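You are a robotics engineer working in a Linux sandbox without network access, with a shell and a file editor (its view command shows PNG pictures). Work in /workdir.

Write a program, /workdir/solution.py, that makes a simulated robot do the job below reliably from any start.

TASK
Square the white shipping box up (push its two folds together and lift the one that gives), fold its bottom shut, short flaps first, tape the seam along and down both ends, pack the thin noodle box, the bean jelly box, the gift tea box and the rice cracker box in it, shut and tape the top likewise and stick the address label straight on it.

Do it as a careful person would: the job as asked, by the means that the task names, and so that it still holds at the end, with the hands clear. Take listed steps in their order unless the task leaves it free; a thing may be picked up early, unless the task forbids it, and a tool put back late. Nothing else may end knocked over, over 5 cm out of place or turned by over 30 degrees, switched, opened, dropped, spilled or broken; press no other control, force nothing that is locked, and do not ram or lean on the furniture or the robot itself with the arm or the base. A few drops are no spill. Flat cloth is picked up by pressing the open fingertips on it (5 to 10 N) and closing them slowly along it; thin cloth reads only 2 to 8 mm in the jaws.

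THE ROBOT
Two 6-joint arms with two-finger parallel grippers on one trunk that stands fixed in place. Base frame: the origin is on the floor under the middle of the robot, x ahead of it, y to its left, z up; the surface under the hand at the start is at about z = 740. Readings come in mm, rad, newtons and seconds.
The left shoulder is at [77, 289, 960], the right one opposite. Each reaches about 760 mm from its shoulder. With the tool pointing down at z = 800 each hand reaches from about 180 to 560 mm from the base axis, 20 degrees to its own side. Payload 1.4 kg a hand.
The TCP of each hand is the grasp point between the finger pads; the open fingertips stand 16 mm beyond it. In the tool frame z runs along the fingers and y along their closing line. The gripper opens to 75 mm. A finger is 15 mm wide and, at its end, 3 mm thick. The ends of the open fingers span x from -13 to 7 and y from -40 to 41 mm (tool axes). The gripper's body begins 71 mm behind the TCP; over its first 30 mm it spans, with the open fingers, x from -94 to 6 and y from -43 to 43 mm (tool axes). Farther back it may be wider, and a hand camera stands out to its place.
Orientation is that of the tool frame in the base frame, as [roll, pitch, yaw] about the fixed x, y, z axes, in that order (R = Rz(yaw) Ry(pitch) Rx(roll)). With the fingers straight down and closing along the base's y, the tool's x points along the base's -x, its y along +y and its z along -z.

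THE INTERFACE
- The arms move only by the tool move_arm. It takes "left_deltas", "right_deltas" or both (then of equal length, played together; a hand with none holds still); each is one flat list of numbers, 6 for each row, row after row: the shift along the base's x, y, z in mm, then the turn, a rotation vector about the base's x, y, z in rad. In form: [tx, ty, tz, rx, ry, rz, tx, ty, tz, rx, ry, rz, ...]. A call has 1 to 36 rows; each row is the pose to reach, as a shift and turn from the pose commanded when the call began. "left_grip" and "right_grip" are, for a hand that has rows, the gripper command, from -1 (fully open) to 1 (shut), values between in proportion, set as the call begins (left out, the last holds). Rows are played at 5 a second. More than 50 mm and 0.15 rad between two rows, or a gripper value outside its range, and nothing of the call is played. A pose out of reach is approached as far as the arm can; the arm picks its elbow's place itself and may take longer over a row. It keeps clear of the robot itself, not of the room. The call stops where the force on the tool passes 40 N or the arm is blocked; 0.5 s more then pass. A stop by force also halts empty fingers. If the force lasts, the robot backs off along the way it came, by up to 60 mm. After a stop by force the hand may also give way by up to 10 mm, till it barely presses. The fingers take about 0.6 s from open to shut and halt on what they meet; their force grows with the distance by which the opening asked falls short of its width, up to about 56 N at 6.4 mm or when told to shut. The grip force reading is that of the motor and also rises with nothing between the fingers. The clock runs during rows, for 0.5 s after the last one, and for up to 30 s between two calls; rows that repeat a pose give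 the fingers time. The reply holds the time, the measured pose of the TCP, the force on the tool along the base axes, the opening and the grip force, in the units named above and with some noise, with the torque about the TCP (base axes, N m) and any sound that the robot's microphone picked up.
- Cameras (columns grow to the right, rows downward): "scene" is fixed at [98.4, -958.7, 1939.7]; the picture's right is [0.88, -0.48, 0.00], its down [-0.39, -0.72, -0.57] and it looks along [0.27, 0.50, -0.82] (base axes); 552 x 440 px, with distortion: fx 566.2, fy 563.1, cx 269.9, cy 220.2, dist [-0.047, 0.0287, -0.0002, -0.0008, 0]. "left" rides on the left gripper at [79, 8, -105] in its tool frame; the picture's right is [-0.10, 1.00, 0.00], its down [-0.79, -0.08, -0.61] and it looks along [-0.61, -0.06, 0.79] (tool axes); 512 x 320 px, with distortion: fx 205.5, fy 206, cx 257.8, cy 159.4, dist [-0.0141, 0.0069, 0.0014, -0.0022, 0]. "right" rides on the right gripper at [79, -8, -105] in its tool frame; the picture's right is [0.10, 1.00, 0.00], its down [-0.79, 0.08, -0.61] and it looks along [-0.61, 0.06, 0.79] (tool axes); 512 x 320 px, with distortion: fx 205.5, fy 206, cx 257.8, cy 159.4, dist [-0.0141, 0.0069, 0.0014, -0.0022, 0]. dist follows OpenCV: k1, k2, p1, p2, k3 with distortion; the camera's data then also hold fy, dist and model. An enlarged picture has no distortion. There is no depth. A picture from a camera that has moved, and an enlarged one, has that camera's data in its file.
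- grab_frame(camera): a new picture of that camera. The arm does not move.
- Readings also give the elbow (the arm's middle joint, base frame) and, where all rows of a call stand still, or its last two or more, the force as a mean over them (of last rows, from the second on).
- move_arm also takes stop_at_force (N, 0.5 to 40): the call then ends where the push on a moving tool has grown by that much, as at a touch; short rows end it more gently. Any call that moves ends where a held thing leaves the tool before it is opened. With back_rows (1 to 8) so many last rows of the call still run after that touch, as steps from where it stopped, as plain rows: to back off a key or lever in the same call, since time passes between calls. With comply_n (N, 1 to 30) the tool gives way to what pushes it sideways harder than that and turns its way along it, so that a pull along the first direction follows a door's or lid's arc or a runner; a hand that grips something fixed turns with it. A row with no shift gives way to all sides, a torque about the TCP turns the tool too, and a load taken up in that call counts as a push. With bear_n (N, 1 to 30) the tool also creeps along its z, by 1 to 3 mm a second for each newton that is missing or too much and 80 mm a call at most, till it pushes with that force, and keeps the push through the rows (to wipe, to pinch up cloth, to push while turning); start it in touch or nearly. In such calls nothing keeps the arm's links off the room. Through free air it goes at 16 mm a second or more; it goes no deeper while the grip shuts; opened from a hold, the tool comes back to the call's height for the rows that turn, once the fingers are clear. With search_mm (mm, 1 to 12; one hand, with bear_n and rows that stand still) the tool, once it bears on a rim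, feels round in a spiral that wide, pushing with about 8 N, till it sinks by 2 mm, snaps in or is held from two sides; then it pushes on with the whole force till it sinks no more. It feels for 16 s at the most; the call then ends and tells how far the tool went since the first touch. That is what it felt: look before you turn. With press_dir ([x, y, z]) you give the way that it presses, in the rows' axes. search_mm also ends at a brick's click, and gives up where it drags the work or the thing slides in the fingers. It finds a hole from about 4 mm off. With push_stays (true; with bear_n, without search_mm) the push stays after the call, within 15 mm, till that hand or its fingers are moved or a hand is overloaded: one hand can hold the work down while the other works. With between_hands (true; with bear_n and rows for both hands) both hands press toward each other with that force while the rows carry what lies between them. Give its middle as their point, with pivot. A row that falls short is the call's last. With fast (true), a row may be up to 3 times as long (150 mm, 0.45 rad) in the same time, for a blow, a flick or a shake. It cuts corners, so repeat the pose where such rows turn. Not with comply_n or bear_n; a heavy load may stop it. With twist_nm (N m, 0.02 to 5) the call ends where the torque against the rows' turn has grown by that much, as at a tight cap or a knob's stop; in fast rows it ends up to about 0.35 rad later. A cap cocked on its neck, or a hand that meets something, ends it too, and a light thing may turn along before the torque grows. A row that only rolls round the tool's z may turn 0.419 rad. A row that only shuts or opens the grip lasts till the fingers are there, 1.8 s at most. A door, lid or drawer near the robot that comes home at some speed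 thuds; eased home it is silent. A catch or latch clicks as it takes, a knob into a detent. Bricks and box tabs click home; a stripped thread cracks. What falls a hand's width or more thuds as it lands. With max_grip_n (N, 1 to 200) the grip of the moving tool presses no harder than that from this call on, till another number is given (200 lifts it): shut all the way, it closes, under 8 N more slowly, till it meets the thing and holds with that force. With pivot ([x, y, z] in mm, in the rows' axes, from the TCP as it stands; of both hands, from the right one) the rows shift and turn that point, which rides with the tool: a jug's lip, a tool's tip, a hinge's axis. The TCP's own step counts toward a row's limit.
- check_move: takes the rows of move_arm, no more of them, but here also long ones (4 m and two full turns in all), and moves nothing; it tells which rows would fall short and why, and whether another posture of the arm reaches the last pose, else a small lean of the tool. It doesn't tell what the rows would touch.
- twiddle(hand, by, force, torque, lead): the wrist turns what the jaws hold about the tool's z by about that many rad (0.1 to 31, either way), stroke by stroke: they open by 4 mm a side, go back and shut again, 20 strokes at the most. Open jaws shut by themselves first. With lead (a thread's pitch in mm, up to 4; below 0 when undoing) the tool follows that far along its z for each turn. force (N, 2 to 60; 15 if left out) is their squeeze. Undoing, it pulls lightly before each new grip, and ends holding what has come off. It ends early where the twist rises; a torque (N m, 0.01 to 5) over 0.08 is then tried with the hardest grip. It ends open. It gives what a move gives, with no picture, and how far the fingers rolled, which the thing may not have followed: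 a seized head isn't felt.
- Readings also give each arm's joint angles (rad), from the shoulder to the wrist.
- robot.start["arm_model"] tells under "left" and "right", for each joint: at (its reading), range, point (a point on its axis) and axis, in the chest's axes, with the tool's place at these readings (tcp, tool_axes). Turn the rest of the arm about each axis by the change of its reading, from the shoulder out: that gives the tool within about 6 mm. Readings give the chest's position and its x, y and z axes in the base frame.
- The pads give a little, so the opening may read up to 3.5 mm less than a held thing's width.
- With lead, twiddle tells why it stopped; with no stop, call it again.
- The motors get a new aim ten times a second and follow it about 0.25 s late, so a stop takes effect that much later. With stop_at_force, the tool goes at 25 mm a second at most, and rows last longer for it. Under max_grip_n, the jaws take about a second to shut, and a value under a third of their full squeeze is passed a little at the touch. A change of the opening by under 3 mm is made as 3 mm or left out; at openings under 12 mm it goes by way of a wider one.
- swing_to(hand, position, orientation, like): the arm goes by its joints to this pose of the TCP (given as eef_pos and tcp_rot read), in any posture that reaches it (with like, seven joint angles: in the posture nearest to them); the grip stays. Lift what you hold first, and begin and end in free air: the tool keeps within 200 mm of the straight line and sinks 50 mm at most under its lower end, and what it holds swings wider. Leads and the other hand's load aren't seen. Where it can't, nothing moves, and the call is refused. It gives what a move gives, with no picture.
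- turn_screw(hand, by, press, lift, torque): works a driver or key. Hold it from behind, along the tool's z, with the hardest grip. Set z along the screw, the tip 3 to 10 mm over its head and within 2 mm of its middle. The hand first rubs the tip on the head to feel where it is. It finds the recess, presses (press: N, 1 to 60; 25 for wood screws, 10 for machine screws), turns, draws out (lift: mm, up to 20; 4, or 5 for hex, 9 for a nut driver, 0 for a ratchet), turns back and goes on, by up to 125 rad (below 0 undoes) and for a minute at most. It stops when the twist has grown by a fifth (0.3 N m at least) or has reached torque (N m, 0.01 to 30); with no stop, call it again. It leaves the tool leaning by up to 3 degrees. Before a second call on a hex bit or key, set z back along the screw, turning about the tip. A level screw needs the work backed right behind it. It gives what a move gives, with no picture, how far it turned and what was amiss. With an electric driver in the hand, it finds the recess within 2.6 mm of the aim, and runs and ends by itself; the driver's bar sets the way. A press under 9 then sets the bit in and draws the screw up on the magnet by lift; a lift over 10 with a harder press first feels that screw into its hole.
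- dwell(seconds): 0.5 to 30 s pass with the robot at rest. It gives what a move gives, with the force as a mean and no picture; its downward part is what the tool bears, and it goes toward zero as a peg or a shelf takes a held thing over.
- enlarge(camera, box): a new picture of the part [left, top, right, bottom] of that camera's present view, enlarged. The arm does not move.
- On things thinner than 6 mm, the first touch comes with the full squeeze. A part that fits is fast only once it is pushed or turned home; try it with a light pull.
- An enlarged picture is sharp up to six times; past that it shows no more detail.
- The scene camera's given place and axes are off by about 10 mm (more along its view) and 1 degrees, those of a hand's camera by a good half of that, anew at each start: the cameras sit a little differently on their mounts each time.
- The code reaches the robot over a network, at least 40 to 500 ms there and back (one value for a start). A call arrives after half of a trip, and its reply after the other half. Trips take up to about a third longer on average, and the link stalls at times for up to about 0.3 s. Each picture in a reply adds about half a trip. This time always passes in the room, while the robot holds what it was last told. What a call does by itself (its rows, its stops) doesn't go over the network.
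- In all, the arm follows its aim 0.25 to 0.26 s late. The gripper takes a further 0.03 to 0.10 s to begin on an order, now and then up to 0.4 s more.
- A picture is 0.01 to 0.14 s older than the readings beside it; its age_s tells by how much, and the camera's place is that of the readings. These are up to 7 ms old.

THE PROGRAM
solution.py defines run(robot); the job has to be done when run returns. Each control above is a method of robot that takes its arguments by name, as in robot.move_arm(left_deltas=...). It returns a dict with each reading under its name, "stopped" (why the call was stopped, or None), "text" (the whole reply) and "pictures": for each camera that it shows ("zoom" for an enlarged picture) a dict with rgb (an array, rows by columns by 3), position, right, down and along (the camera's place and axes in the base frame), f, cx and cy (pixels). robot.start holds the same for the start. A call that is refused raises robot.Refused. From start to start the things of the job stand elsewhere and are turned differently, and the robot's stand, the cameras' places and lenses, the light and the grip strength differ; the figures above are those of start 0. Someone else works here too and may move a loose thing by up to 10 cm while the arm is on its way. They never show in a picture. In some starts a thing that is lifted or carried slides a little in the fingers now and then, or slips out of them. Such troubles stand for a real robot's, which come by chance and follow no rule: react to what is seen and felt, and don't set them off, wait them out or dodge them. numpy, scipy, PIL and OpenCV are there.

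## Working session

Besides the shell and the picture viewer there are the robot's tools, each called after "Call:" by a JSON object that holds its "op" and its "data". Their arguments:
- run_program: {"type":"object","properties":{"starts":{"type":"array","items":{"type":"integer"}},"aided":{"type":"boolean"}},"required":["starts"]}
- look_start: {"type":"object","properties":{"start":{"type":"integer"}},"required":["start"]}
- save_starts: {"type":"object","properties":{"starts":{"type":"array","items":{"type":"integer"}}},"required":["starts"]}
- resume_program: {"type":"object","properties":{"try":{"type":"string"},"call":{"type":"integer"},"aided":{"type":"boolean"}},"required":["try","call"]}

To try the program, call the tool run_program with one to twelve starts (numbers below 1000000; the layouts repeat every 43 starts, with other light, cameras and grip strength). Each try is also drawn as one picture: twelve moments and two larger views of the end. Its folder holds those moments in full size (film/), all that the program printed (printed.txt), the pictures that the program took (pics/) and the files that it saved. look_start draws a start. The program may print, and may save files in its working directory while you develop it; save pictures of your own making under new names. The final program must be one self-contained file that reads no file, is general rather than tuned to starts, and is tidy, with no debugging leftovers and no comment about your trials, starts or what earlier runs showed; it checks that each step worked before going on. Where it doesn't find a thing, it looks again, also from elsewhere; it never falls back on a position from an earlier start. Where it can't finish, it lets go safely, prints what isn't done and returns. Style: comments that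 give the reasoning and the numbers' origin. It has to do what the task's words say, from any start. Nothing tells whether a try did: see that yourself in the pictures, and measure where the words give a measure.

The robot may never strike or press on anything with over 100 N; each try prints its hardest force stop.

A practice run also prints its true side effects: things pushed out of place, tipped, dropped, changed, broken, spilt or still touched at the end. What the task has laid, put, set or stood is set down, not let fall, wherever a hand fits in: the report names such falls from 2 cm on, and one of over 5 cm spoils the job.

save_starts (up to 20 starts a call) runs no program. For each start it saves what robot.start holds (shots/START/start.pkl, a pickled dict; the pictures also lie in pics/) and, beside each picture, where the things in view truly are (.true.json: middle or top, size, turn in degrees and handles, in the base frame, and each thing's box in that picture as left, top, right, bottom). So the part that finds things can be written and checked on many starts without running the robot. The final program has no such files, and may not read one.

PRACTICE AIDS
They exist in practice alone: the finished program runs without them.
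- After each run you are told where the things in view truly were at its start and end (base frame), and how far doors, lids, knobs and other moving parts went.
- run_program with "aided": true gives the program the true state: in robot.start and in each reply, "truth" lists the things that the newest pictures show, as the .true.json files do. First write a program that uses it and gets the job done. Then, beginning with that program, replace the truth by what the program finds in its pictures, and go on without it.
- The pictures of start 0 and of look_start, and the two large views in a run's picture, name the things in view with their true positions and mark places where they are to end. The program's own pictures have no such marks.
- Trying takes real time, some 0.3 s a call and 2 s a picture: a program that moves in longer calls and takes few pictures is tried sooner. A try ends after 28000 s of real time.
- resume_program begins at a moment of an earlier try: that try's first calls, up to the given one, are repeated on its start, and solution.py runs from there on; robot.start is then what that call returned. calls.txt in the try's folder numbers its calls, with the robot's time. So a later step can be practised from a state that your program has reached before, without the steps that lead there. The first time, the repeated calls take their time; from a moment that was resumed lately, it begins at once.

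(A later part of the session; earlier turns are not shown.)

View /workdir/runs/107_start337/film.png

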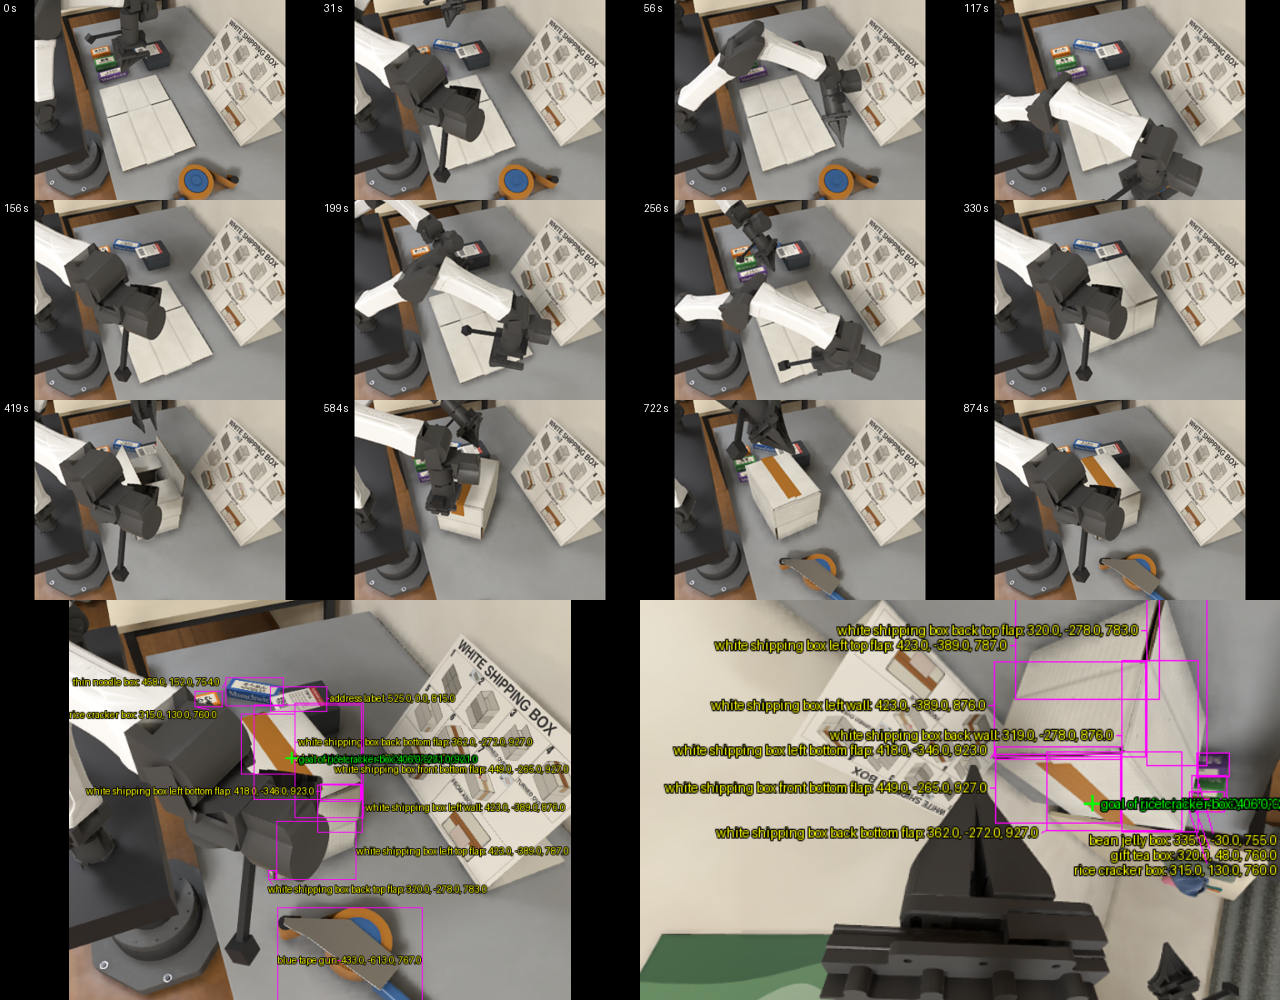

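```bash
cd /workdir && cat src/core.py
```

```text
import re
from itertools import cycle, product

import cv2
import numpy as np
from scipy.ndimage import gaussian_filter, map_coordinates
from scipy.optimize import least_squares
from scipy.spatial.transform import Rotation

HANDS = ('left', 'right')
X, Y, Z = np.eye(3)
TABLE = 740.0
TIP = 16.0                      # the fingertips stand this far beyond the TCP


class Trouble(Exception):
    """A step did not work and cannot be mended."""


def vec(*a):
    return np.array(a, float)


def unit(v):
    v = np.asarray(v, float)
    return v / np.linalg.norm(v)


def cross(a, b):
    return np.array([a[1] * b[2] - a[2] * b[1], a[2] * b[0] - a[0] * b[2], a[0] * b[1] - a[1] * b[0]])


def sind(a):
    return np.sin(np.radians(a))


def cosd(a):
    return np.cos(np.radians(a))


def wrap(a, period=360.0):
    return (a + period / 2) % period - period / 2


def heading(v):
    return float(np.degrees(np.arctan2(v[1], v[0])))


def rot(axis, angle):
    """Rotation matrix about a unit axis, angle in rad."""
    x, y, z = axis
    c, s = np.cos(angle), np.sin(angle)
    k = 1 - c
    return np.array([[c + x * x * k, x * y * k - z * s, x * z * k + y * s],
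                     [y * x * k + z * s, c + y * y * k, y * z * k - x * s],
                     [z * x * k - y * s, z * y * k + x * s, c + z * z * k]])


def turn(axis, degrees):
    return rot(axis, np.radians(degrees))


def expm(v):
    n = np.linalg.norm(v)
    return np.eye(3) if n < 1e-12 else rot(np.asarray(v) / n, n)


def logm(R):
    v = vec(R[2, 1] - R[1, 2], R[0, 2] - R[2, 0], R[1, 0] - R[0, 1]) / 2
    s, c = np.linalg.norm(v), (np.trace(R) - 1) / 2
    if c < -0.9:
        return Rotation.from_matrix(R).as_rotvec()
    return v if s < 1e-9 else v * np.arctan2(s, c) / s


def tool(z, x=None, y=None):
    """Tool orientation with the fingers along z and its x (or y) as near to the given one as can be."""
    z = unit(z)
    x = cross(y, z) if x is None else np.asarray(x, float)
    x = unit(x - z * (x @ z))
    return np.c_[x, cross(z, x), z]


def by_tip(p, R):
    """TCP pose that puts the fingertips at p."""
    return np.asarray(p, float) - TIP * R[:, 2], R


def between(a, b, s):
    return a[0] + (b[0] - a[0]) * s, expm(s * logm(b[1] @ a[1].T)) @ a[1]


def beads(a, b, radius, step=12):
    """Balls (x, y, z, radius) in a row from a to b."""
    n = max(1, int(np.linalg.norm(np.subtract(b, a)) / step))
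    return [(*p, radius) for p in np.linspace(a, b, n + 1)]


# ---------------------------------------------------------------- the arms

# The hand as balls in tool axes, measured in pictures of it: one finger with its pad at y = 0, and the rest.
FINGER = np.array([ball for z, back, thick in ((14, -5, 3), (5, -13, 6), (-8, -22, 11), (-22, -33, 15), (-36, -50, 20),
                                               (-50, -93, 25), (-62, -93, 25))
                   for y in {1.5, thick - 1.5} for ball in beads((back, y, z), (4, y, z), 1.5)])
PALM = np.array([ball for y in (-33, -11, 11, 33) for ball in beads((-88, y, -76), (-2, y, -76), 9)])
MOTOR = np.array(beads((-44, 0, -105), (-44, 0, -172), 29))
STALK = np.array(beads((-10, 0, -120), (75, 0, -120), 5) + [(84, 0, -120, 17)])
WRIST = vec(-44, 0, -166)                               # where the last two joints' axes meet


def hand_parts(pose, gap):
    finger = FINGER + [0, gap / 2, 0, 0]
    return [np.c_[pose[0] + part[:, :3] @ pose[1].T, part[:, 3]] for part in (finger, finger * [1, -1, 1, 1], PALM, MOTOR, STALK)]


class Arm:
    """Kinematics of one arm: as the motors read it, and as it truly stands."""
    JOINTS = [0, 1, 3, 4, 5, 6]                         # the third reading is a fixed dummy
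    MASS = (1.24, 0.85, 0.46, 0.35, 0.7)                # kg, upper arm to gripper: rough, they only scale the sag
    SAG = np.radians([0, 0.045, 0.03, 0.42, 0.7, 0])    # rad per N m of gravity, measured with the hand cameras

    STIFF = vec(80, 80, 80, 12, 12, 12)                 # N m per rad by which a joint lags its command

    def __init__(self, model, chest):
        self.at = np.array(model['at'])[self.JOINTS]
        self.range = np.array(model['range'])[self.JOINTS]
        self.range[2, 0] = 0.36                         # the elbow, 1 mm short of the full stretch
        self.point = np.array(model['point'])[self.JOINTS] + chest
        self.axis = np.array([unit(a) for a in np.array(model['axis'])[self.JOINTS]])
        self.tcp = np.array(model['tcp']) + chest
        self.axes = Rotation.from_matrix(np.array(model['tool_axes']).T).as_matrix()
        self.base = self.point[0]
        # Joint zeros (6, rad), tilt (2, rad) and shift (3, mm) of the foot, shift (3, mm) and turn (3, rad) of the camera.
        self.error = np.zeros(17)
        self.load = (0.0, np.zeros(3))                  # weight (N) and centre (tool axes) of what the hand holds
        self.works_at = TIP * Z                         # the point (tool axes) with which the hand pushes

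    def chain(self, q):
        """TCP, tool axes, and each joint's point and axis for these joint angles."""
        R, t, points, axes = np.eye(3), np.zeros(3), [], []
        for p, a, d in zip(self.point, self.axis, q - self.at):
            points.append(R @ p + t)
            axes.append(R @ a)
            step = rot(a, d)
            t = t + R @ (p - step @ p)
            R = R @ step
        return R @ self.tcp + t, R @ self.axes, np.array(points), np.array(axes)

    def sag(self, q):
        p, R, points, axes = self.chain(q)
        centres = np.vstack([(points[1:5] + points[2:6]) / 2, p + R @ vec(-40, 0, -100)])
        out = np.zeros(6)
        for i in range(1, 5):
            moment = (centres[i - 1:] - points[i]).T @ self.MASS[i - 1:]
            moment += (p + R @ self.load[1] - points[i]) * self.load[0] / 9.81
            out[i] = self.SAG[i] * (axes[i] @ cross(moment, -Z)) * 9.81e-3
        return out

    def command(self, q, push):
        """The pose to command so that the soft joints stand at q while they bear the load and push with this force."""
        p, R, points, axes = self.chain(q)
        torque = (np.cross(axes, p + R @ self.works_at - points) @ push
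                  + np.cross(axes, p + R @ self.load[1] - points) @ Z * self.load[0]) / 1000
        return self.chain(np.clip(q + torque / self.STIFF, self.range[:, 0] + 0.004, self.range[:, 1] - 0.004))[:2]

    def foot(self, error):
        R = expm(vec(error[6], error[7], 0))
        return self.base - R @ self.base + error[8:11], R

    def true_pose(self, q, error=None, sag=None):
        error = self.error if error is None else error
        p, R = self.chain(q + error[:6] + (self.sag(q) if sag is None else sag))[:2]
        t, F = self.foot(error)
        return F @ p + t, F @ R

    def parts(self, q, gap):
        """The hand's parts, the wrist, the forearm and the upper arm as they truly stand, each as balls."""
        p, R, points, axes = self.chain(q + self.error[:6] + self.sag(q))
        wrist = p + R @ WRIST
        out = axes[4] * np.sign(axes[4] @ (points[4] - wrist))
        links = [beads(wrist + 25 * out, wrist + 52 * out, 32) + beads(wrist + 45 * out, points[3], 35),
                 beads(points[3], points[2], 38, 25), beads(points[2], points[1], 42, 25)]
        t, F = self.foot(self.error)
        return [np.c_[part[:, :3] @ F.T + t, part[:, 3]] for part in hand_parts((p, R), gap) + [np.array(k) for k in links]]

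    def off_plate(self, q, gap):
        """How far the hand and the forearm stay from the plate that carries the arms."""
        x, y, z, radius = np.vstack(self.parts(q, gap)[:7]).T
        return (np.maximum.reduce([x - 170, np.abs(y) - 440, z - 890]) - radius).min()

    def solve(self, pose, q, steps=40):
        """Joint angles for a pose as the motors would read it, and by how much they miss it (mm)."""
        q = np.array(q, float)
        for _ in range(steps):
            p, R, points, axes = self.chain(q)
            miss = np.r_[pose[0] - p, 200 * logm(pose[1] @ R.T)]        # a rad counts as 200 mm, the hand's length
            if miss @ miss < 0.01:
                break
            J = np.vstack([np.cross(axes, p - points).T, 200 * axes.T])
            step = np.linalg.solve(J.T @ J + 30 * np.eye(6), J.T @ miss)
            if q[2] + step[2] < self.range[2, 0]:                       # stretched out: the other joints do their best
                J[:, 2] = 0
                step = np.linalg.solve(J.T @ J + 30 * np.eye(6), J.T @ miss)
                step[2] = self.range[2, 0] - q[2]
            step *= min(1.0, 0.5 / np.abs(step).max())
            new = np.clip(q + step, self.range[:, 0] - 0.3, self.range[:, 1] + 0.3)
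            if np.abs(new - q).max() < 1e-4:
                break
            q = new
        return q, float(np.linalg.norm(miss))

    def readings_for(self, pose, q):
        """Joint readings at which the tool truly has this pose, and the room left (rad; below 0: out of reach)."""
        t, F = self.foot(self.error)
        true, miss = self.solve((F.T @ (pose[0] - t), F.T @ pose[1]), q + self.error[:6])
        q = true - self.error[:6] - self.sag(true)
        room = min((q - self.range[:, 0]).min(), (self.range[:, 1] - q).min())
        return q, room if miss < 1 else min(room, -miss / 200)

    def posture(self, pose):
        """As readings_for, starting from an elbow-up posture that faces the pose."""
        wrist = pose[0] + pose[1] @ WRIST
        swing = np.radians(heading(wrist - self.base)) * self.axis[0, 2]
        return self.readings_for(pose, vec(swing, 0.5, 1.3, 0.7, 1.57, 0))


class Robot:
    """Moves the hands in true coordinates, and keeps track of what they were told."""

    def __init__(self, robot):
        self.robot = robot
        self.now = dict(robot.start)
        self.arm = {h: Arm(robot.start['arm_model'][h], np.array(robot.start['chest position'])) for h in HANDS}
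        self.aim = {h: self.joints(h) for h in HANDS}            # commanded joint angles
        self.told = {h: self.read_pose(h) for h in HANDS}        # commanded pose, in the motors' terms
        self.push = {h: np.zeros(3) for h in HANDS}              # commanded push
        self.unsure = set()                                      # the hands whose commanded pose is known only roughly

    def call(self, name, **args):
        try:
            reply = getattr(self.robot, name)(**args)
        except self.robot.Refused as refusal:
            raise Trouble(str(refusal)) from None
        self.now.update(reply)
        return reply

    def joints(self, h):
        return np.array(self.now[h + '_joint angles'])[Arm.JOINTS]

    def read_pose(self, h):
        return np.array(self.now[h + '_eef_pos']), Rotation.from_euler('xyz', self.now[h + '_tcp_rot']).as_matrix()

    def pose(self, h):
        """Where the TCP truly is."""
        return self.arm[h].true_pose(self.joints(h))

    def goal(self, h):
        """Where the TCP would truly be if it followed its command."""
        return self.arm[h].true_pose(self.aim[h])

    def tip(self, h):
        p, R = self.pose(h)
        return p + TIP * R[:, 2]

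    def gap(self, h):
        return self.now[h + '_finger_gap']

    def force(self, h):
        return np.array(self.now[h + '_ft_force'])

    def play(self, tracks, grip=None, **options):
        """Plays rows of (joint readings, push)."""
        rows = [{h: self.told[h] for h in tracks}]
        for k in range(max(len(t) for t in tracks.values())):
            step = {h: (rows[-1][h], self.arm[h].command(*t[min(k, len(t) - 1)])) for h, t in tracks.items()}
            parts = 1 + int(max(max(np.linalg.norm(a[0] - b[0]) / 48, np.linalg.norm(logm(a[1] @ b[1].T)) / 0.145)
                                for a, b in step.values()))         # a row may be 50 mm and 0.15 rad long
            rows += [{h: between(a, b, (i + 1) / parts) for h, (a, b) in step.items()} for i in range(parts)]
        options.update({h + '_grip': float(value) for h, value in (grip or {}).items()})
        rows, near_misses = rows[1:], 0
        while rows:
            deltas = {h + '_deltas': [float(x) for row in rows[:36] for x in np.r_[row[h][0] - p, logm(row[h][1] @ R.T)]]
                      for h in tracks for p, R in [self.told[h]]}
            reply = self.call('move_arm', **deltas, **options)
            short = re.search(r'out of reach.*?row (\d+).*?short by ([\d.]+) mm and ([\d.]+) rad', reply['text'])
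            played = int(short[1]) if short else len(rows[:36])
            self.told.update(rows[played - 1])
            rows = rows[played:]
            if reply['stopped']:                                    # makes the measured pose the commanded one, for both hands
                self.told = {h: self.read_pose(h) for h in HANDS}
                self.break_off(HANDS, reply['stopped'])
            if short:                                               # ends the call; a near miss does no harm
                self.unsure.update(tracks)
                near_misses += 1
                if float(short[2]) > 8 or float(short[3]) > 0.08 or near_misses > 4:
                    self.break_off(tracks, short[0])
        for h, t in tracks.items():
            self.aim[h], self.push[h] = t[-1]

    def break_off(self, hands, why):
        for h in hands:
            self.aim[h], self.push[h] = self.joints(h), np.zeros(3)
        self.unsure.update(hands)
        raise Trouble(why)

    def make_sure(self, h):
        """In free air: rows count from the commanded pose, so after a broken-off call this sets it outright."""
        if h in self.unsure:
            p, R = self.told[h]
            self.call('swing_to', hand=h, position=p.tolist(), orientation=Rotation.from_matrix(R).as_euler('xyz').tolist(),
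                      like=np.insert(self.aim[h], 2, 0).tolist())
            self.unsure.remove(h)

    def reach(self, h, pose, q=None):
        """Joint readings for a pose, near q if given. A joint may fall 0.06 rad short of what is asked."""
        q, room = self.arm[h].posture(pose) if q is None else self.arm[h].readings_for(pose, q)
        if room < -0.06:
            self.note('cannot reach', room, np.round(q, 2).tolist())  #dev
            raise Trouble(f'the {h} hand cannot reach {np.round(pose[0])}')
        return np.clip(q, self.arm[h].range[:, 0] + 0.004, self.arm[h].range[:, 1] - 0.004)

    def room(self, h, poses, gap=0.0):
        """The least room (rad) that the joints have along these poses; 50 mm to the robot's plate count as a rad."""
        arm, q, least = self.arm[h], None, 1.0
        for pose in poses:
            q, room = arm.posture(pose) if q is None else arm.readings_for(pose, q)
            least = min(least, room, arm.off_plate(q, gap) / 50)
            if least < -0.3:
                break
        return least

    def move(self, left=None, right=None, speed=150, spin=0.6, hold=0, grip=None, **options):
        """Straight lines through poses (place, axes and, if given, a push in N), both hands in step.

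        speed is in mm/s and spin in rad/s; a push changes by 12 N a second at most."""
        ways = {h: w if isinstance(w, list) else [w] for h, w in zip(HANDS, (left, right)) if w is not None}
        legs = max(len(w) for w in ways.values())
        for h, w in ways.items():
            w = [(*pose, np.zeros(3))[:3] for pose in w]
            ways[h] = [(*self.goal(h), self.push[h])] + w + [w[-1]] * (legs - len(w))
        tracks = {h: [(self.aim[h], self.push[h])] for h in ways}
        for k in range(legs):
            time = max(max(np.linalg.norm(w[k + 1][0] - w[k][0]) / speed + np.linalg.norm(w[k + 1][2] - w[k][2]) / 12,
                           np.linalg.norm(logm(w[k + 1][1] @ w[k][1].T)) / spin) for w in ways.values())
            n = max(1, int(np.ceil(time * 5 - 0.05)))               # five rows a second
            for h, w in ways.items():
                for s in np.arange(1, n + 1) / n:
                    q = self.reach(h, between(w[k], w[k + 1], s), tracks[h][-1][0])
                    tracks[h].append((q, w[k][2] + (w[k + 1][2] - w[k][2]) * s))
        self.play({h: t[1:] + t[-1:] * hold for h, t in tracks.items()}, grip, **options)

    def swing(self, left=None, right=None, speed=220, spin=0.7, hold=0, grip=None):
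        """Goes to a pose, or to joint angles, by the joints, which gets round the wrist's limits."""
        tracks = {}
        for h, pose in zip(HANDS, (left, right)):
            if pose is None:
                continue
            arm, start, n = self.arm[h], self.aim[h], 4
            end = self.reach(h, pose) if isinstance(pose, tuple) else pose
            while True:
                rows = [arm.chain(start + (end - start) * i / n)[:2] for i in range(n + 1)]
                load = 5 * max(max(np.linalg.norm(a[0] - b[0]) / speed, np.linalg.norm(logm(a[1] @ b[1].T)) / spin)
                               for a, b in zip(rows, rows[1:]))
                if load <= 1:
                    break
                n = int(n * load) + 1
            tracks[h] = [(start + (end - start) * min(1, (i + 1) / n), np.zeros(3)) for i in range(n + hold)]
        self.play(tracks, grip)

    def settle(self, left=None, right=None, within=1.2, tries=3):
        """In free air: makes up for the joints' friction, which leaves the tool some mm short of its command."""
        want = {h: self.reach(h, p, self.aim[h]) for h, p in zip(HANDS, (left, right)) if p is not None}
        for _ in range(tries):
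            miss = {h: np.linalg.norm(self.arm[h].true_pose(q)[0] - self.pose(h)[0]) for h, q in want.items()}
            if max(miss.values()) > 22:                             # far more than friction and a load explain
                raise Trouble('something is in the way of a hand')
            tracks = {h: [(self.aim[h] + np.clip(q - self.joints(h), -0.03, 0.03), np.zeros(3))] for h, q in want.items() if miss[h] > within}
            if not tracks:
                break
            self.play(tracks)

    def grip(self, h, value, rows=4, **options):
        self.play({h: [(self.aim[h], self.push[h])] * rows}, {h: value}, **options)
```

```bash
cd /workdir && cat src/steps0.py
```

```text
from survey import *

LONG, WIDE = 240.0, 170.0           # the carton between its creases; the card adds 3.5 mm all round
SIDE = {'left': -1, 'right': 1}


def gun_blocks(pose):
    return [part_of(pose, (-90, -18), (128, 22, 45)), part_of(pose, (38, 9), (100, 100, 58)), part_of(pose, (110, -25), (88, 75, 58))]


def halfway(gun, target):
    """The gun is turned late on its way, so that its nose first gets clear of what it lay beside."""
    return np.r_[(gun[:2] + target[:2]) / 2, gun[2] + wrap(target[2] - gun[2]) / 5]


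def apart(some, others):
    return min(min(a.distance(b.outline()).min(), b.distance(a.outline()).min()) for a in some for b in others)


def poking(toward, lean, swing=0.0):
    """Fingers leaning `lean` degrees, their tips' edge level, pointing `toward` but turned `swing` degrees away from the robot."""
    away = cross(Z, toward) * np.sign(cross(Z, toward)[0])
    ahead = cosd(swing) * toward + sind(swing) * away
    return tool(sind(lean) * ahead - cosd(lean) * Z, sind(swing) * toward - cosd(swing) * away)


# The outline of the shut fingers: points on their four edges, from the tip up (tool axes).
SHUT_FINGERS = np.array([(x, s * (3 + 0.33 * d), -d) for d in range(0, 50, 2) for s in (-1, 1)
                         for x in (6, -np.interp(d, [0, 24, 38, 52], [7, 22, 33, 50]))])


def against(p, n, R, edge):
    """The pose in which the shut fingers, their tip as high as p, touch a wall over p; it faces n and ends at the height `edge`."""
    points = SHUT_FINGERS @ R.T
    points = points[points[:, 2] <= edge - p[2]]
    depth = points @ n
    return by_tip(p - points[depth < depth.min() + 1].mean(0) * [1, 1, 0], R)


def raised(pose, by):
    return pose[0] + by * Z, pose[1]


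def holding(item, hold, up=0.0, roll=0.0):
    """The hand's pose at an item, `up` mm higher and rolled about the item's length.

    hold: which way along the item the hand faces, its lean along and its tilt across it, its skew to it, and the tips' offset."""
    way, lean, tilt, skew, offset = hold
    ahead, (_, width, height) = way * item.u, item.size
    tips = max(height - 20, 8 + (width / 2 + 4) * abs(sind(tilt))) * Z + offset * ahead
    rolled = turn(item.u, roll)
    return by_tip(item.c + (up + width / 2 * abs(sind(roll))) * Z + rolled @ tips,
                  rolled @ turn(Z, skew) @ turn(item.u, tilt) @ tool(sind(lean) * ahead - cosd(lean) * Z, -ahead))


def width_in(item, hold):
    """How wide the item is between the fingers, which are 15 mm broad."""
    return (item.size[1] + 15 * abs(sind(hold[3]))) / cosd(hold[3])


def jaws(gap):
    """The gripper command for this opening."""
    return max(-1, 1 - gap / 37.5)


class GunHold:
    """A grip on the gun's handle, `along` mm from the gun's middle, the fingers leaning toward the roll."""
    WEIGHT, CENTRE, ROLLER = 4.7, vec(22, -3, 29), vec(141.5, -50.5, 29)

    def __init__(self, along, lean, camera):
        self.grip = vec(along, -18, 29)
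        self.axes = tool(sind(lean) * X - cosd(lean) * Z, camera * X)          # the tool's axes in the gun's

    def in_tool(self, point):
        return (point - self.grip) @ self.axes

    def lying(self, gun, up=0.0, tilt=0.0):
        """The hand's pose at a gun that lies on the table."""
        G = turn(Z, gun[2])
        return vec(gun[0], gun[1], TABLE + up) + G @ self.grip, G @ turn(X, tilt) @ self.axes

    def rolling(self, roller, backward, lean, push=0 * Z):
        """The hand's pose with the roller at this point and the gun upright, its top leaning away from `backward`."""
        down = -cosd(lean) * Z - sind(lean) * backward
        side = cross(-Z, backward)
        R = np.c_[down, cross(side, down), side] @ self.axes
        return roller - R @ self.in_tool(self.ROLLER), R, push


# Only with the camera toward the roll do the wrist's limits allow taping; the gun has to be parked to suit that grip.
TAPING = GunHold(-53, 18, 1)
# How high the hands carry the goods: the left one over the feeder, the right one over the open flaps.
CLEAR = {'left': 130, 'right': 235}


class Handling(Survey):
    def obstacles(self, but=None):
        feeder = part_of(self.label, (14, 0), (143, 120, 76))           # with the label's overhang
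        return [feeder] + [item for name, item in self.goods.items() if name != but]

    def outward(self, h, p, lean, x=None):
        """Fingers leaning away from the arm's foot, which lengthens its reach."""
        ahead = unit((p - self.arm[h].base) * [1, 1, 0])
        return tool(sind(lean) * ahead - cosd(lean) * Z, -ahead - Z if x is None else x)

    def spare(self, h, pose, blocks, gap=0.0):
        """How far the arm stays from the blocks with its hand at this pose, or swinging from one pose to another."""
        ends = [self.arm[h].posture(end)[0] for end in (pose if isinstance(pose, list) else [pose])]
        balls = np.vstack([part for q in np.linspace(ends[0], ends[-1], 8 * len(ends) - 7) for part in self.arm[h].parts(q, gap)[:7]])
        return min((block.distance(balls[:, :3]) - balls[:, 3]).min() for block in blocks)

    def choose(self, h, way, options, enough=0.15):
        """The first of the options for which the poses way(*option) are well in reach and 4 mm clear of the things, else the best."""
        best = None
        for option in options:
            poses = way(*option)
            spare = min(self.spare(h, pose, self.obstacles()) for pose in poses)
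            room = min(self.room(h, poses), enough + (spare - 4) / 100)
            if room >= enough:
                return option
            if best is None or room > best[0]:
                best = room, option
        return best[1]

    def in_reach(self, h, pose):
        """A pose in free air, shifted toward the arm's foot or away from it as far as its reach demands."""
        inward = unit((self.arm[h].base - pose[0]) * [1, 1, 0])
        inward *= 1 if np.hypot(*(pose[0] + pose[1] @ WRIST - self.arm[h].base)[:2]) > 330 else -1
        options = []
        for by in range(0, 200, 10):
            shifted = pose[0] + by * inward, pose[1]
            room = min(self.room(h, [shifted]), 0.1)
            options.append((room - by / 2000, shifted))                 # a shift that gains next to nothing is not made
            if room == 0.1:
                break
        return max(options, key=lambda option: option[0])[1]

    def above(self, h, pose, height):
        return self.in_reach(h, raised(pose, TABLE + height - pose[0][2]))

    def lane(self, h, pose, height):
        """The way straight up from a pose to this height, bent toward the arm's foot only where its reach demands."""
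        return [self.above(h, pose, z) for z in np.linspace(pose[0][2] - TABLE, height, 5)[1:]]

    def back_off(self, h):
        """From wherever it is, the hand lets go, draws back along its fingers and rises over the things near it."""
        if np.abs(self.joints(h) - np.radians(WATCH[h])).max() < 0.2:
            return
        p, R = self.pose(h)
        if h == 'right' or self.slant is None:
            self.move(**{h: (p, R)}, hold=3, grip={h: max(-1, 1 - (self.gap(h) + 12) / 37.5)}, max_grip_n=200)
        back = self.in_reach(h, (p - 45 * R[:, 2], R))
        crosses = self.box and (self.box.distance(p) < 120 or SIDE[h] * (p[1] - self.box.c[1]) > 0)
        self.move(**{h: [back] + self.lane(h, back, max(back[0][2] - TABLE, self.box.size[2] + 55 if crosses else 0, 150))}, speed=60)

    def recover(self):
        """After trouble: what a hand still carries is put back, and both hands come to rest."""
        for h in HANDS:
            if h in self.held:
                self.grip(h, 1, 8)                                      # gently shut jaws take a second to show that they are empty
            if h in self.held and self.gap(h) < 10:                     # the gun's handle and the goods are over 20 mm thick
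                self.lost = self.held.pop(h)[0]
                self.strayed.add(self.lost)
                self.arm[h].load, self.arm[h].works_at = (0.0, 0 * Z), TIP * Z
            if h in self.held:
                self.move(**{h: self.in_reach(h, raised(self.pose(h), 50))}, speed=60)
                self.held[h][1]()
            self.back_off(h)
        self.rest()

    def dragging(self, h, start, shift, others, gap=0.0):
        """The way on which the fingertips, pressed on a thing's top, draw it along; None if there is no room for the hand."""
        end = start + shift + np.clip(shift / 2, -10, 10)               # the thing trails the soft arm by that much
        push = 1.5 * shift / max(np.linalg.norm(shift), 1) - 5 * Z
        for lean in range(0, 41, 8):                                    # fingers that lean further slide on the card
            at = lambda p, push=0 * Z: (*by_tip(p, self.outward(h, start, lean)), push)
            way = [at(start + 30 * Z), at(start + 8 * Z), at(start - 2 * Z, -5 * Z), at(start - 2 * Z, push), at(end - 2 * Z, push), at(end), at(end + 50 * Z)]
            if self.room(h, way, gap) > 0.08 and min(self.spare(h, at(p), others, gap) for p in (start, (start + end) / 2, end)) > 5:
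                return way
        return None

    def drag(self, grip, **ways):
        self.swing(**{h: self.above(h, way[0], 150) for h, way in ways.items()}, grip={h: grip for h in ways})
        self.move(**{h: way[0] for h, way in ways.items()})
        self.move(**{h: way[1:] for h, way in ways.items()}, speed=70)

    # ------------------------------------------------------------ the tape gun

    def take_gun(self, hold, tilt=0.0):
        """Grips the gun where it lies. Returns False if it is not as expected, so that the caller plans anew."""
        at = lambda up: hold.lying(self.gun, up, tilt)
        self.swing(right=self.above('right', at(0), 150), hold=1, grip={'right': -0.7})
        before = self.gun
        self.see_gun()
        if np.abs(wrap(self.gun - before)).max() > 10:
            return False
        self.move(right=at(45))
        self.settle(right=at(45))
        if self.gun_has_moved():
            return False
        self.move(right=at(2), speed=50)
        self.grip('right', 1, 6, max_grip_n=200)
        if not 14 < self.gap('right') < 28:                             # the handle is 22 mm thick
            self.grip('right', -0.7)
            self.move(right=at(60))
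            return False
        self.arm['right'].load = (hold.WEIGHT, hold.in_tool(hold.CENTRE))
        self.held['right'] = 'gun', lambda: self.bring_gun(hold, self.gun)
        return True

    def bring_gun(self, hold, gun):
        self.swing(right=self.above('right', hold.lying(gun), 175))
        self.lay_gun(hold, gun)

    def lay_gun(self, hold, gun):
        self.move(right=hold.lying(gun, 22))
        self.settle(right=hold.lying(gun, 22), within=3, tries=1)
        self.move(right=hold.lying(gun, 2), speed=40)
        self.arm['right'].load, self.arm['right'].works_at = (0.0, 0 * Z), TIP * Z
        self.move(right=hold.lying(gun, 1))
        self.gun = gun
        del self.held['right']
        self.grip('right', -0.7)
        self.move(right=[hold.lying(gun, 45), self.above('right', hold.lying(gun), 150)], hold=1)

    def gun_route(self, targets):
        """The first of the targets to which one grip brings the gun, or else a place where it lies turned part of the way; and that grip."""
        short = wrap(targets[0][2] - self.gun[2])
        stages = [np.r_[(self.home + self.parking)[:2] / 2, self.gun[2] + np.sign(short) * by] for by in (100, 70, 40) if by < abs(short)]
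        best = -np.inf, None
        for group in (targets, stages):
            for tilt, target, camera, lean in product((0, -6, -12, -18, 6, 12, 18), group, (-1, 1), (0, 15, 30, 43, -15)):
                hold = GunHold(-72, lean, camera)
                way = [hold.lying(self.gun, 0, tilt), hold.lying(self.gun, 45, tilt), hold.lying(halfway(self.gun, target), 24), hold.lying(target, 45), hold.lying(target)]
                room = self.room('right', way)
                if room > best[0] and self.box:
                    room = min(room, self.spare('right', way[0], [self.box], 64) / 50)
                if room >= 0.1:
                    return target, hold, tilt
                best = max(best, (room, (target, hold, tilt)), key=lambda option: option[0])
        return best[1]

    def shift_gun(self, targets):
        """Carries the gun, just off the table, to the first of the targets that is in reach."""
        at = lambda target: np.linalg.norm(self.gun[:2] - target[:2]) < 15 and abs(wrap(self.gun[2] - target[2])) < 6
        if self.lost == 'gun':
            self.gun, self.lost = self.find_gun(self.look_aside()), None
        if at(targets[0]):
            return
        for _ in range(6):
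            target, hold, tilt = self.gun_route(targets)
            self.note('shift gun', self.gun, target, hold.axes[:, 2], hold.axes[0, 0], tilt)  #dev
            if self.take_gun(hold, tilt):
                self.move(right=hold.lying(self.gun, 24, tilt), speed=60)
                self.move(right=hold.lying(halfway(self.gun, target), 24))
                self.lay_gun(hold, target)
                self.see_gun()
                self.note('gun lies', self.gun, truth=True)  #dev
                if at(target) and any(target is final for final in targets):
                    return self.rest('right')
        raise Trouble('the tape gun does not go where it should')

    # ------------------------------------------------------------ the goods

    def fits(self, h, item, hold, others, stretch=540):
        """Whether the hand reaches the item in this way without touching anything, its wrist at most `stretch` from the arm's foot."""
        pose, gap = holding(item, hold), width_in(item, hold) + 16
        if np.hypot(*(pose[0] + pose[1] @ WRIST - self.arm[h].base)[:2]) > stretch:
            return False
        parts = hand_parts(pose, gap)
        hand, body = np.vstack(parts + hand_parts(pose, item.size[1])[:2]), np.vstack(parts[2:])
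        if min([(block.distance(hand[:, :3]) - hand[:, 3]).min() for block in others]
               + [(np.minimum(item.distance(body[:, :3]), body[:, 2] - TABLE) - body[:, 3]).min()]) < 4:
            return False
        if self.room(h, [pose, holding(item, hold, 60)], gap) < 0.06 or self.spare(h, pose, others, gap) < 3:
            return False
        # On the way up the hand may not graze anything, nor the item the carton.
        return all(self.spare(h, up, others, gap) > 3 and others[-1].distance(item.outline() + up[0] - pose[0]).min() > 3
                   for up in self.lane(h, pose, CLEAR[h]))

    def hold_for(self, h, item, others, askew=False):
        """The plainest hold in which this hand can take the item, or None.

        The right hand has to hold it square, to fit into the carton. The left one may as a last resort take it askew,
        near one end and with the arm almost straight."""
        out = unit((item.c - self.arm[h].base) * [1, 1, 0])
        leans, tilts = ((0, -12, 12, -24, 24, 34, 44), (0, 7, 14)) if h == 'left' else ((0,), (0,))
        skews, offsets = ((0, 12, 22), np.arange(0, 20 - item.size[0] / 2, -14)) if askew else ((0,), (0, -12))
        beside, holds = np.sign(item.v @ out), []
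        for way, lean, tilt, skew, offset in product((1, -1), leans, tilts, skews, offsets):
            away = np.sign(way * item.u @ out)
            holds.append((way, lean * away, tilt * beside, skew * beside * np.sign(item.u @ out), offset * away))
        effort = lambda hold: np.abs(hold[1:]) @ [1, 2.5, 1, 2] - 10 * hold[0] * item.u @ out
        return next((hold for hold in sorted(holds, key=effort) if self.fits(h, item, hold, others, 578 if askew else 540)), None)

    def free_spot(self, item, hold, others, middle, suits):
        """Another place that suits, as near to `middle` as may be, where the left hand can set the item down; or None."""
        spots = [(x, y, yaw) for x, y in grid(middle, 170, 20) for yaw in range(-150, 91, 15)]
        for x, y, yaw in sorted(spots, key=lambda s: np.hypot(*(s[:2] - middle)) + abs(s[2]) / 2):
            spot = Block((x, y, yaw + 90 * (hold[0] - 1)), item.size)
            rim = spot.outline()
            if np.linalg.norm(spot.c - item.c) < 20 and abs(wrap(spot.yaw - item.yaw, 180)) < 20:
                continue
            if rim[:, 0].min() > self.edge + 10 and min(block.distance(rim).min() for block in others) > 20:
                if (self.fits('left', spot, hold, others) and suits(spot)
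                        and self.spare('left', [self.above('left', holding(end, hold), CLEAR['left']) for end in (item, spot)], others, 64) > 8):
                    return spot
        return None

    def still_there(self, h, name, hold):
        """Looks at the item from the approaching hand. Returns False if it has to be planned for anew."""
        before = self.goods[name]
        if not self.follow(name, self.look(h)):
            self.strayed.add(name)
            return False
        return self.goods[name].is_like(before) and self.room(h, [holding(self.goods[name], hold)]) > -0.03

    def take(self, h, name, hold, lift=55):
        """Picks the item up. Returns False, the hand over its place, if it is not as expected."""
        at = lambda up: holding(self.goods[name], hold, up)
        least, most = self.goods[name].size[1], width_in(self.goods[name], hold)
        lane = self.lane(h, at(60), CLEAR[h])
        self.swing(**{h: lane[-1]}, grip={h: jaws(most + 18)})
        self.move(**{h: lane[-2::-1] + [at(60)]}, hold=1)
        if not self.still_there(h, name, hold):
            return False
        self.move(**{h: at(40)})
        self.settle(**{h: at(40)})
        if not self.still_there(h, name, hold):
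            return False
        self.move(**{h: at(0)}, speed=60)
        if self.pose(h)[0][2] < at(11)[0][2]:                           # else a finger stands on it
            self.settle(**{h: at(0)}, within=2, tries=1)
            self.grip(h, 1, 8, max_grip_n=14)                           # enough for 100 g, and it leaves no dent
        self.note('gripped', name, self.gap(h), least)  #dev
        if not least - 6 < self.gap(h) < most + 4:
            self.strayed.add(name)
            self.grip(h, jaws(most + 18))
            self.move(**{h: at(60)}, speed=70)
            return False
        self.held[h] = name, lambda: self.bring(h, self.goods[name], hold)
        self.move(**{h: at(lift)}, speed=70)
        return True

    def lies(self, name, item):
        self.goods[name] = item

    def bring(self, h, item, hold):
        self.move(**{h: self.lane(h, self.goal(h), max(CLEAR[h], self.goal(h)[0][2] - TABLE))})
        lane = self.lane(h, holding(item, hold, 60), CLEAR[h])
        self.swing(**{h: lane[-1]})
        self.move(**{h: lane[-2::-1]})
        self.put(h, item, hold)

    def put(self, h, item, hold, roll=0.0):
        self.move(**{h: holding(item, hold, 25, roll)}, speed=100)
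        self.settle(**{h: holding(item, hold, 25, roll)})
        self.let_go(h, item, hold, roll)

    def let_go(self, h, item, hold, roll=0.0):
        at = lambda up: holding(item, hold, up, roll)
        self.move(**{h: at(1)}, speed=40)
        if self.gap(h) < item.size[1] - 8:
            raise Trouble('the ' + self.held[h][0] + ' is no longer in the hand')
        self.lies(self.held.pop(h)[0], item)
        self.grip(h, jaws(width_in(item, hold) + 9), max_grip_n=200)
        self.move(**{h: at(45)}, speed=70)

    def hand_on(self, name, hold, spot):
        """The left hand, which does not reach into the carton, sets the item down elsewhere. Returns whether it has."""
        taken = self.take('left', name, hold)
        if taken:
            self.bring('left', spot, hold)
        self.move(left=self.above('left', self.goal('left'), 150))
        self.rest('left')
        return taken
```

```bash
cd /workdir && cat src/survey.py
```

```text
from vision import *

# ---------------------------------------------------------------- the job

# Joint angles (degrees) at which a hand is out of the other's way and its camera shows the working place.
WATCH = {'left': (-15, -20, 95, 70, 70, -45), 'right': (-55, 10, 85, 70, 45, -100)}
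# Postures, all 120 mm or more over the table, that turn every joint widely and between them show the whole table.
TOUR = {'left': [(-65, 5, 115, 45, 40, -100), (10, 25, 145, -60, 55, -80), (10, 10, 115, -10, 45, -85), (5, -20, 150, 10, 90, -45),
                 (40, 0, 125, 40, 130, -100), (25, 20, 95, 55, 120, -70), (10, 50, 25, 70, 85, -60), (10, 50, 60, 70, 50, -20),
                 (10, 5, 135, 15, 35, 70), (10, 15, 120, 70, 70, 15), (-50, 30, 105, 75, 55, -35), (5, 20, 110, 75, 40, -95)],
        'right': [(-35, 15, 160, -65, 70, -70), (-35, 0, 160, -50, 55, -70), (-15, 45, 80, 40, 145, -90), (-15, 15, 100, 60, 130, -95),
                  (50, 20, 120, 70, 110, -15), (55, 35, 100, 35, 145, -100), (50, -5, 150, -10, 135, 90), (30, 35, 75, 75, 105, 90),
                  (-50, 20, 130, 75, 45, 65), (-30, 30, 100, 65, 50, 95), (-20, 15, 130, 65, 35, -55), (-45, 45, 70, 60, 35, -95)]}

# Further postures from which to look for a thing that the hands at rest do not see; the last shows all of the gun's side of the table.
ASIDE = {'left': [(10, -15, 85, 65, 100, -50), (10, 25, 60, 70, 70, -20)],
         'right': [(-25, -10, 75, 65, 80, -85), (-45, 30, 50, 70, 100, 0), (-60, 0, 90, 65, 110, -40)]}


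class Block:
    """Something box-shaped on the table. u is its long axis, v = z x u."""

    def __init__(self, pose, size, floor=0.0):
        self.pose, self.c, self.yaw, self.size = vec(*pose[:3]), vec(pose[0], pose[1], TABLE + floor), pose[2], vec(*size)
        self.u, self.v = turn(Z, self.yaw).T[:2]

    def at(self, along, across=0.0, up=0.0):
        """A point measured from the middle of the top."""
        return self.c + along * self.u + across * self.v + (self.size[2] + up) * Z

    def distance(self, points):
        d = np.abs((points - self.c) @ np.c_[self.u, self.v, Z]) - self.size * [0.5, 0.5, 1]
        return np.linalg.norm(np.maximum(d, 0), axis=-1) + np.minimum(d.max(-1), 0)

    def is_like(self, other):
        """Whether two looks can have shown the same thing unmoved: the two hands' ideas of a place differ by up to 15 mm."""
        return np.linalg.norm(self.c - other.c) < 20 and abs(self.yaw - other.yaw) < 6 and (self.size == other.size).all()

    def outline(self):
        s = np.linspace(-0.5, 0.5, 11)
        rim = np.array([(a, b) for a in s for b in s if max(abs(a), abs(b)) == 0.5]) * self.size[:2]
        return self.c + rim @ np.array([self.u, self.v])


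def part_of(pose, offset, size):
    """The block that lies at `offset` in the frame of a thing with this pose."""
    return Block(np.r_[pose[:2] + turn(Z, pose[2])[:2, :2] @ offset, pose[2]], size)


def flat_block(pose):
    return part_of(pose, (85, 0), (416, 274, 14))


class Survey(Robot):
    def __init__(self, robot):
        super().__init__(robot)
        self.box = None
        self.held = {}                  # for a hand that carries something: its name, and how to put it back
        self.slant = None               # while the left hand holds the label: the angle of the fingers to it
        self.lost = None                # what has slipped out of a hand or gone from its place, and is still to be found
        self.strayed = set()            # what has slipped out or been missed at any time, and so may lie anywhere and on its side

    def look(self, *hands):
        views = []
        for h in hands or HANDS:
            picture = self.call('grab_frame', camera=h)['pictures'][h]
            views.append(View(picture, h, self.arm, {k: self.joints(k) for k in HANDS}, {k: self.gap(k) for k in HANDS}))
        return views

    def rest(self, *hands):
        hands = hands or HANDS
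        self.swing(**{h: np.radians(WATCH[h]) for h in hands}, hold=1, grip={h: 1 for h in hands})
        for h in hands:
            self.make_sure(h)

    def tour(self):
        views = []
        for h in HANDS:
            for posture in TOUR[h]:
                self.swing(**{h: np.radians(posture)}, hold=2)
                views += self.look(h)
            self.rest(h)
        return views

    def survey(self):
        """Calibrates the arms on the flat carton and finds everything on the table."""
        self.rest()
        for _ in range(3):                      # again if the carton was moved meanwhile
            views = self.look()
            wide = lambda view: [pose for yaw in range(-135, 225, 90)
                                 for pose in search(FLAT, [view], grid((420, -180), 260, 14), range(yaw, yaw + 90, 6), slack=9)]
            first = max((best_match(FLAT, [view], wide(view), **UNCALIBRATED) for view in views), key=lambda m: m.score)
            views += self.tour()
            pose, agreed = calibrate(self.arm, views, first.pose[:3])
            if all(sum(view.hand == h for view in agreed) >= 8 for h in HANDS):
                break
        else:
            raise Trouble('the flat carton is not to be seen')
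        self.take_stock(pose, views)

    def take_stock(self, flat, views):
        self.flat = flat
        self.edge = table_edge(views, flat)
        self.free_to = flat_block(flat).outline()[:, 0].max()           # beyond this x, the instruction card may stand
        self.gun = self.home = self.find_gun(views)
        self.label = self.find_label(views)
        self.goods = {name: self.find_item(name, views) for name in GOODS}

    def find(self, what, finder, views, good=0.5):
        """The match that finder(views) gives; where it is not sure, the hands look from elsewhere."""
        for more in (self.look, self.look_aside, None):
            match = finder(views)
            self.note('   find', what, match and (match.pose[:4], match.hits, int(match.seen), round(match.score)))  #dev
            if shows(match, 20, good):
                return match
            if more:
                self.rest()
                views = more()
        raise Trouble(f'{what} is not to be seen')

    def look_aside(self):
        views = self.look()
        for h in HANDS:
            for posture in ASIDE[h]:
                self.swing(**{h: np.radians(posture)}, hold=2)
                views += self.look(h)
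            self.rest(h)
        return views

    def find_flat(self, views):
        return self.find('the flat carton', lambda views: around(FLAT, views, self.flat, 0.75), views, 0.65).pose[:3]

    def match_gun(self, views):
        yaws, left = (range(0, 360, 8), self.station[1] + 150) if 'gun' in self.strayed else (range(-60, 91, 8), -330)
        views = [view for view in views if view.hand == 'right']        # the left hand sees it only from afar and behind the carton
        return locate(GUN, views, 40, yaws, reach=125, allowed=lambda p: p[1] < left)

    def find_gun(self, views):
        return self.find('the tape gun', self.match_gun, views).pose[:3]

    def see_gun(self):
        """Looks at the gun from over it. The left hand may be holding the flaps, so a search has to wait till it has let go."""
        views = self.look('right')
        match = nearby(GUN, views, self.gun, 0.55) or self.match_gun(views)
        self.note('   find the tape gun', match and (match.pose[:4], match.hits, int(match.seen), round(match.score)))  #dev
        if not shows(match, 20, 0.5):
            self.lost = 'gun'
            raise Trouble('the tape gun is not where it was')
        self.gun = match.pose[:3]

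    def gun_has_moved(self):
        """A last look from just over the gun. It shows only a part of it, so another pose has to fit plainly better to count."""
        views = self.look('right')
        known, best = Match(GUN, views, self.gun), around(GUN, views, self.gun, 0.6)
        self.note('   last look', known.pose[:3] - self.gun, known.hits, int(known.seen), best.pose[:3] - self.gun, round(best.score - known.score))  #dev
        if best.share < 0.5 or best.score < known.score + 5 or np.abs(wrap(best.pose[:3] - self.gun)).max() < 12:
            return False
        self.gun = best.pose[:3]
        return True

    def find_label(self, views, near=None):
        anywhere = lambda views: locate(LABEL, views, 75, range(-60, 61, 8), RED, 70, lambda p: p[0] > 380 and -250 < p[1] < 330)
        return self.find('the label', lambda views: (near is not None and nearby(LABEL, views, near, 0.55)) or anywhere(views), views).pose[:3]

    def match_item(self, name, views, near=None):
        sides = {False, name in self.strayed}
        outside = lambda p: p[0] > self.edge and p[1] > -330 and (not self.box or self.box.distance(vec(p[0], p[1], TABLE)) > 0)
        matches = [nearby(Item(name, side, near.c[2] - TABLE), views, near.pose, 0.55) for side in sides] if near else []
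        if not any(matches):
            shapes = [Item(name, side) for side in sides]
            matches = [locate(shape, views, shape.size[2] / 2, range(0, 180, 12), allowed=outside) for shape in shapes]
        return max(filter(None, matches), key=lambda match: match.score, default=None)

    def find_item(self, name, views):
        match = self.find('the ' + name, lambda views: self.match_item(name, views), views)
        return Block(match.pose, match.shape.size)

    def follow(self, name, views):
        """Notes where these views show the item. Returns whether they show it plainly."""
        match = self.match_item(name, views, self.goods[name])
        self.note('   follow', name, match and (match.pose[:3], match.shape.size, match.hits, int(match.seen), round(match.score)))  #dev
        plain = shows(match, 20, 0.5)
        if plain or name in self.strayed and shows(match, 12, 0.35):    # half hidden, it is still a better guess than the old place
            self.goods[name] = Block(match.pose, match.shape.size, match.shape.floor)
        return plain

    def check_goods(self, views):
        """Follows the goods that have moved; for the others, what a nearer look told is kept. Returns whether any has."""
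        before = dict(self.goods)
        for name, item in before.items():
            self.follow(name, views)
            if self.goods[name].is_like(item):
                self.goods[name] = item
        moved = [(name, item.pose, self.goods[name].pose) for name, item in before.items() if self.goods[name] is not item]  #dev
        if moved: self.note('   MOVED', moved)  #dev
        return self.goods != before

    def find_box(self, *states):
        """Finds the carton, and returns which of these states it is in."""
        def finder(views):
            matches = [nearby(state, views, guess, 0, state.shears) for state in states]
            if not any(shows(match, 20, 0.42) and match.score > 35 for match in matches):
                matches += [around(state, views, guess, 0.42, state.shears, 170 if len(views) < 3 else 320) for state in states]
            # The farther from where the carton was left, the better a pose has to fit: in blurred pictures, chance comes close.
            return max(filter(None, matches), key=lambda match: match.score - np.linalg.norm(match.pose[:2] - guess[:2]) / 7)

        self.note('box', truth=True)  #dev
        guess = self.box.pose
        match = self.find('the carton', finder, self.look(), 0.28)      # half-folded flaps hide many of its edges
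        self.box, self.shear = Block(match.pose, match.shape.size), match.pose[3]
        return match.shape
```

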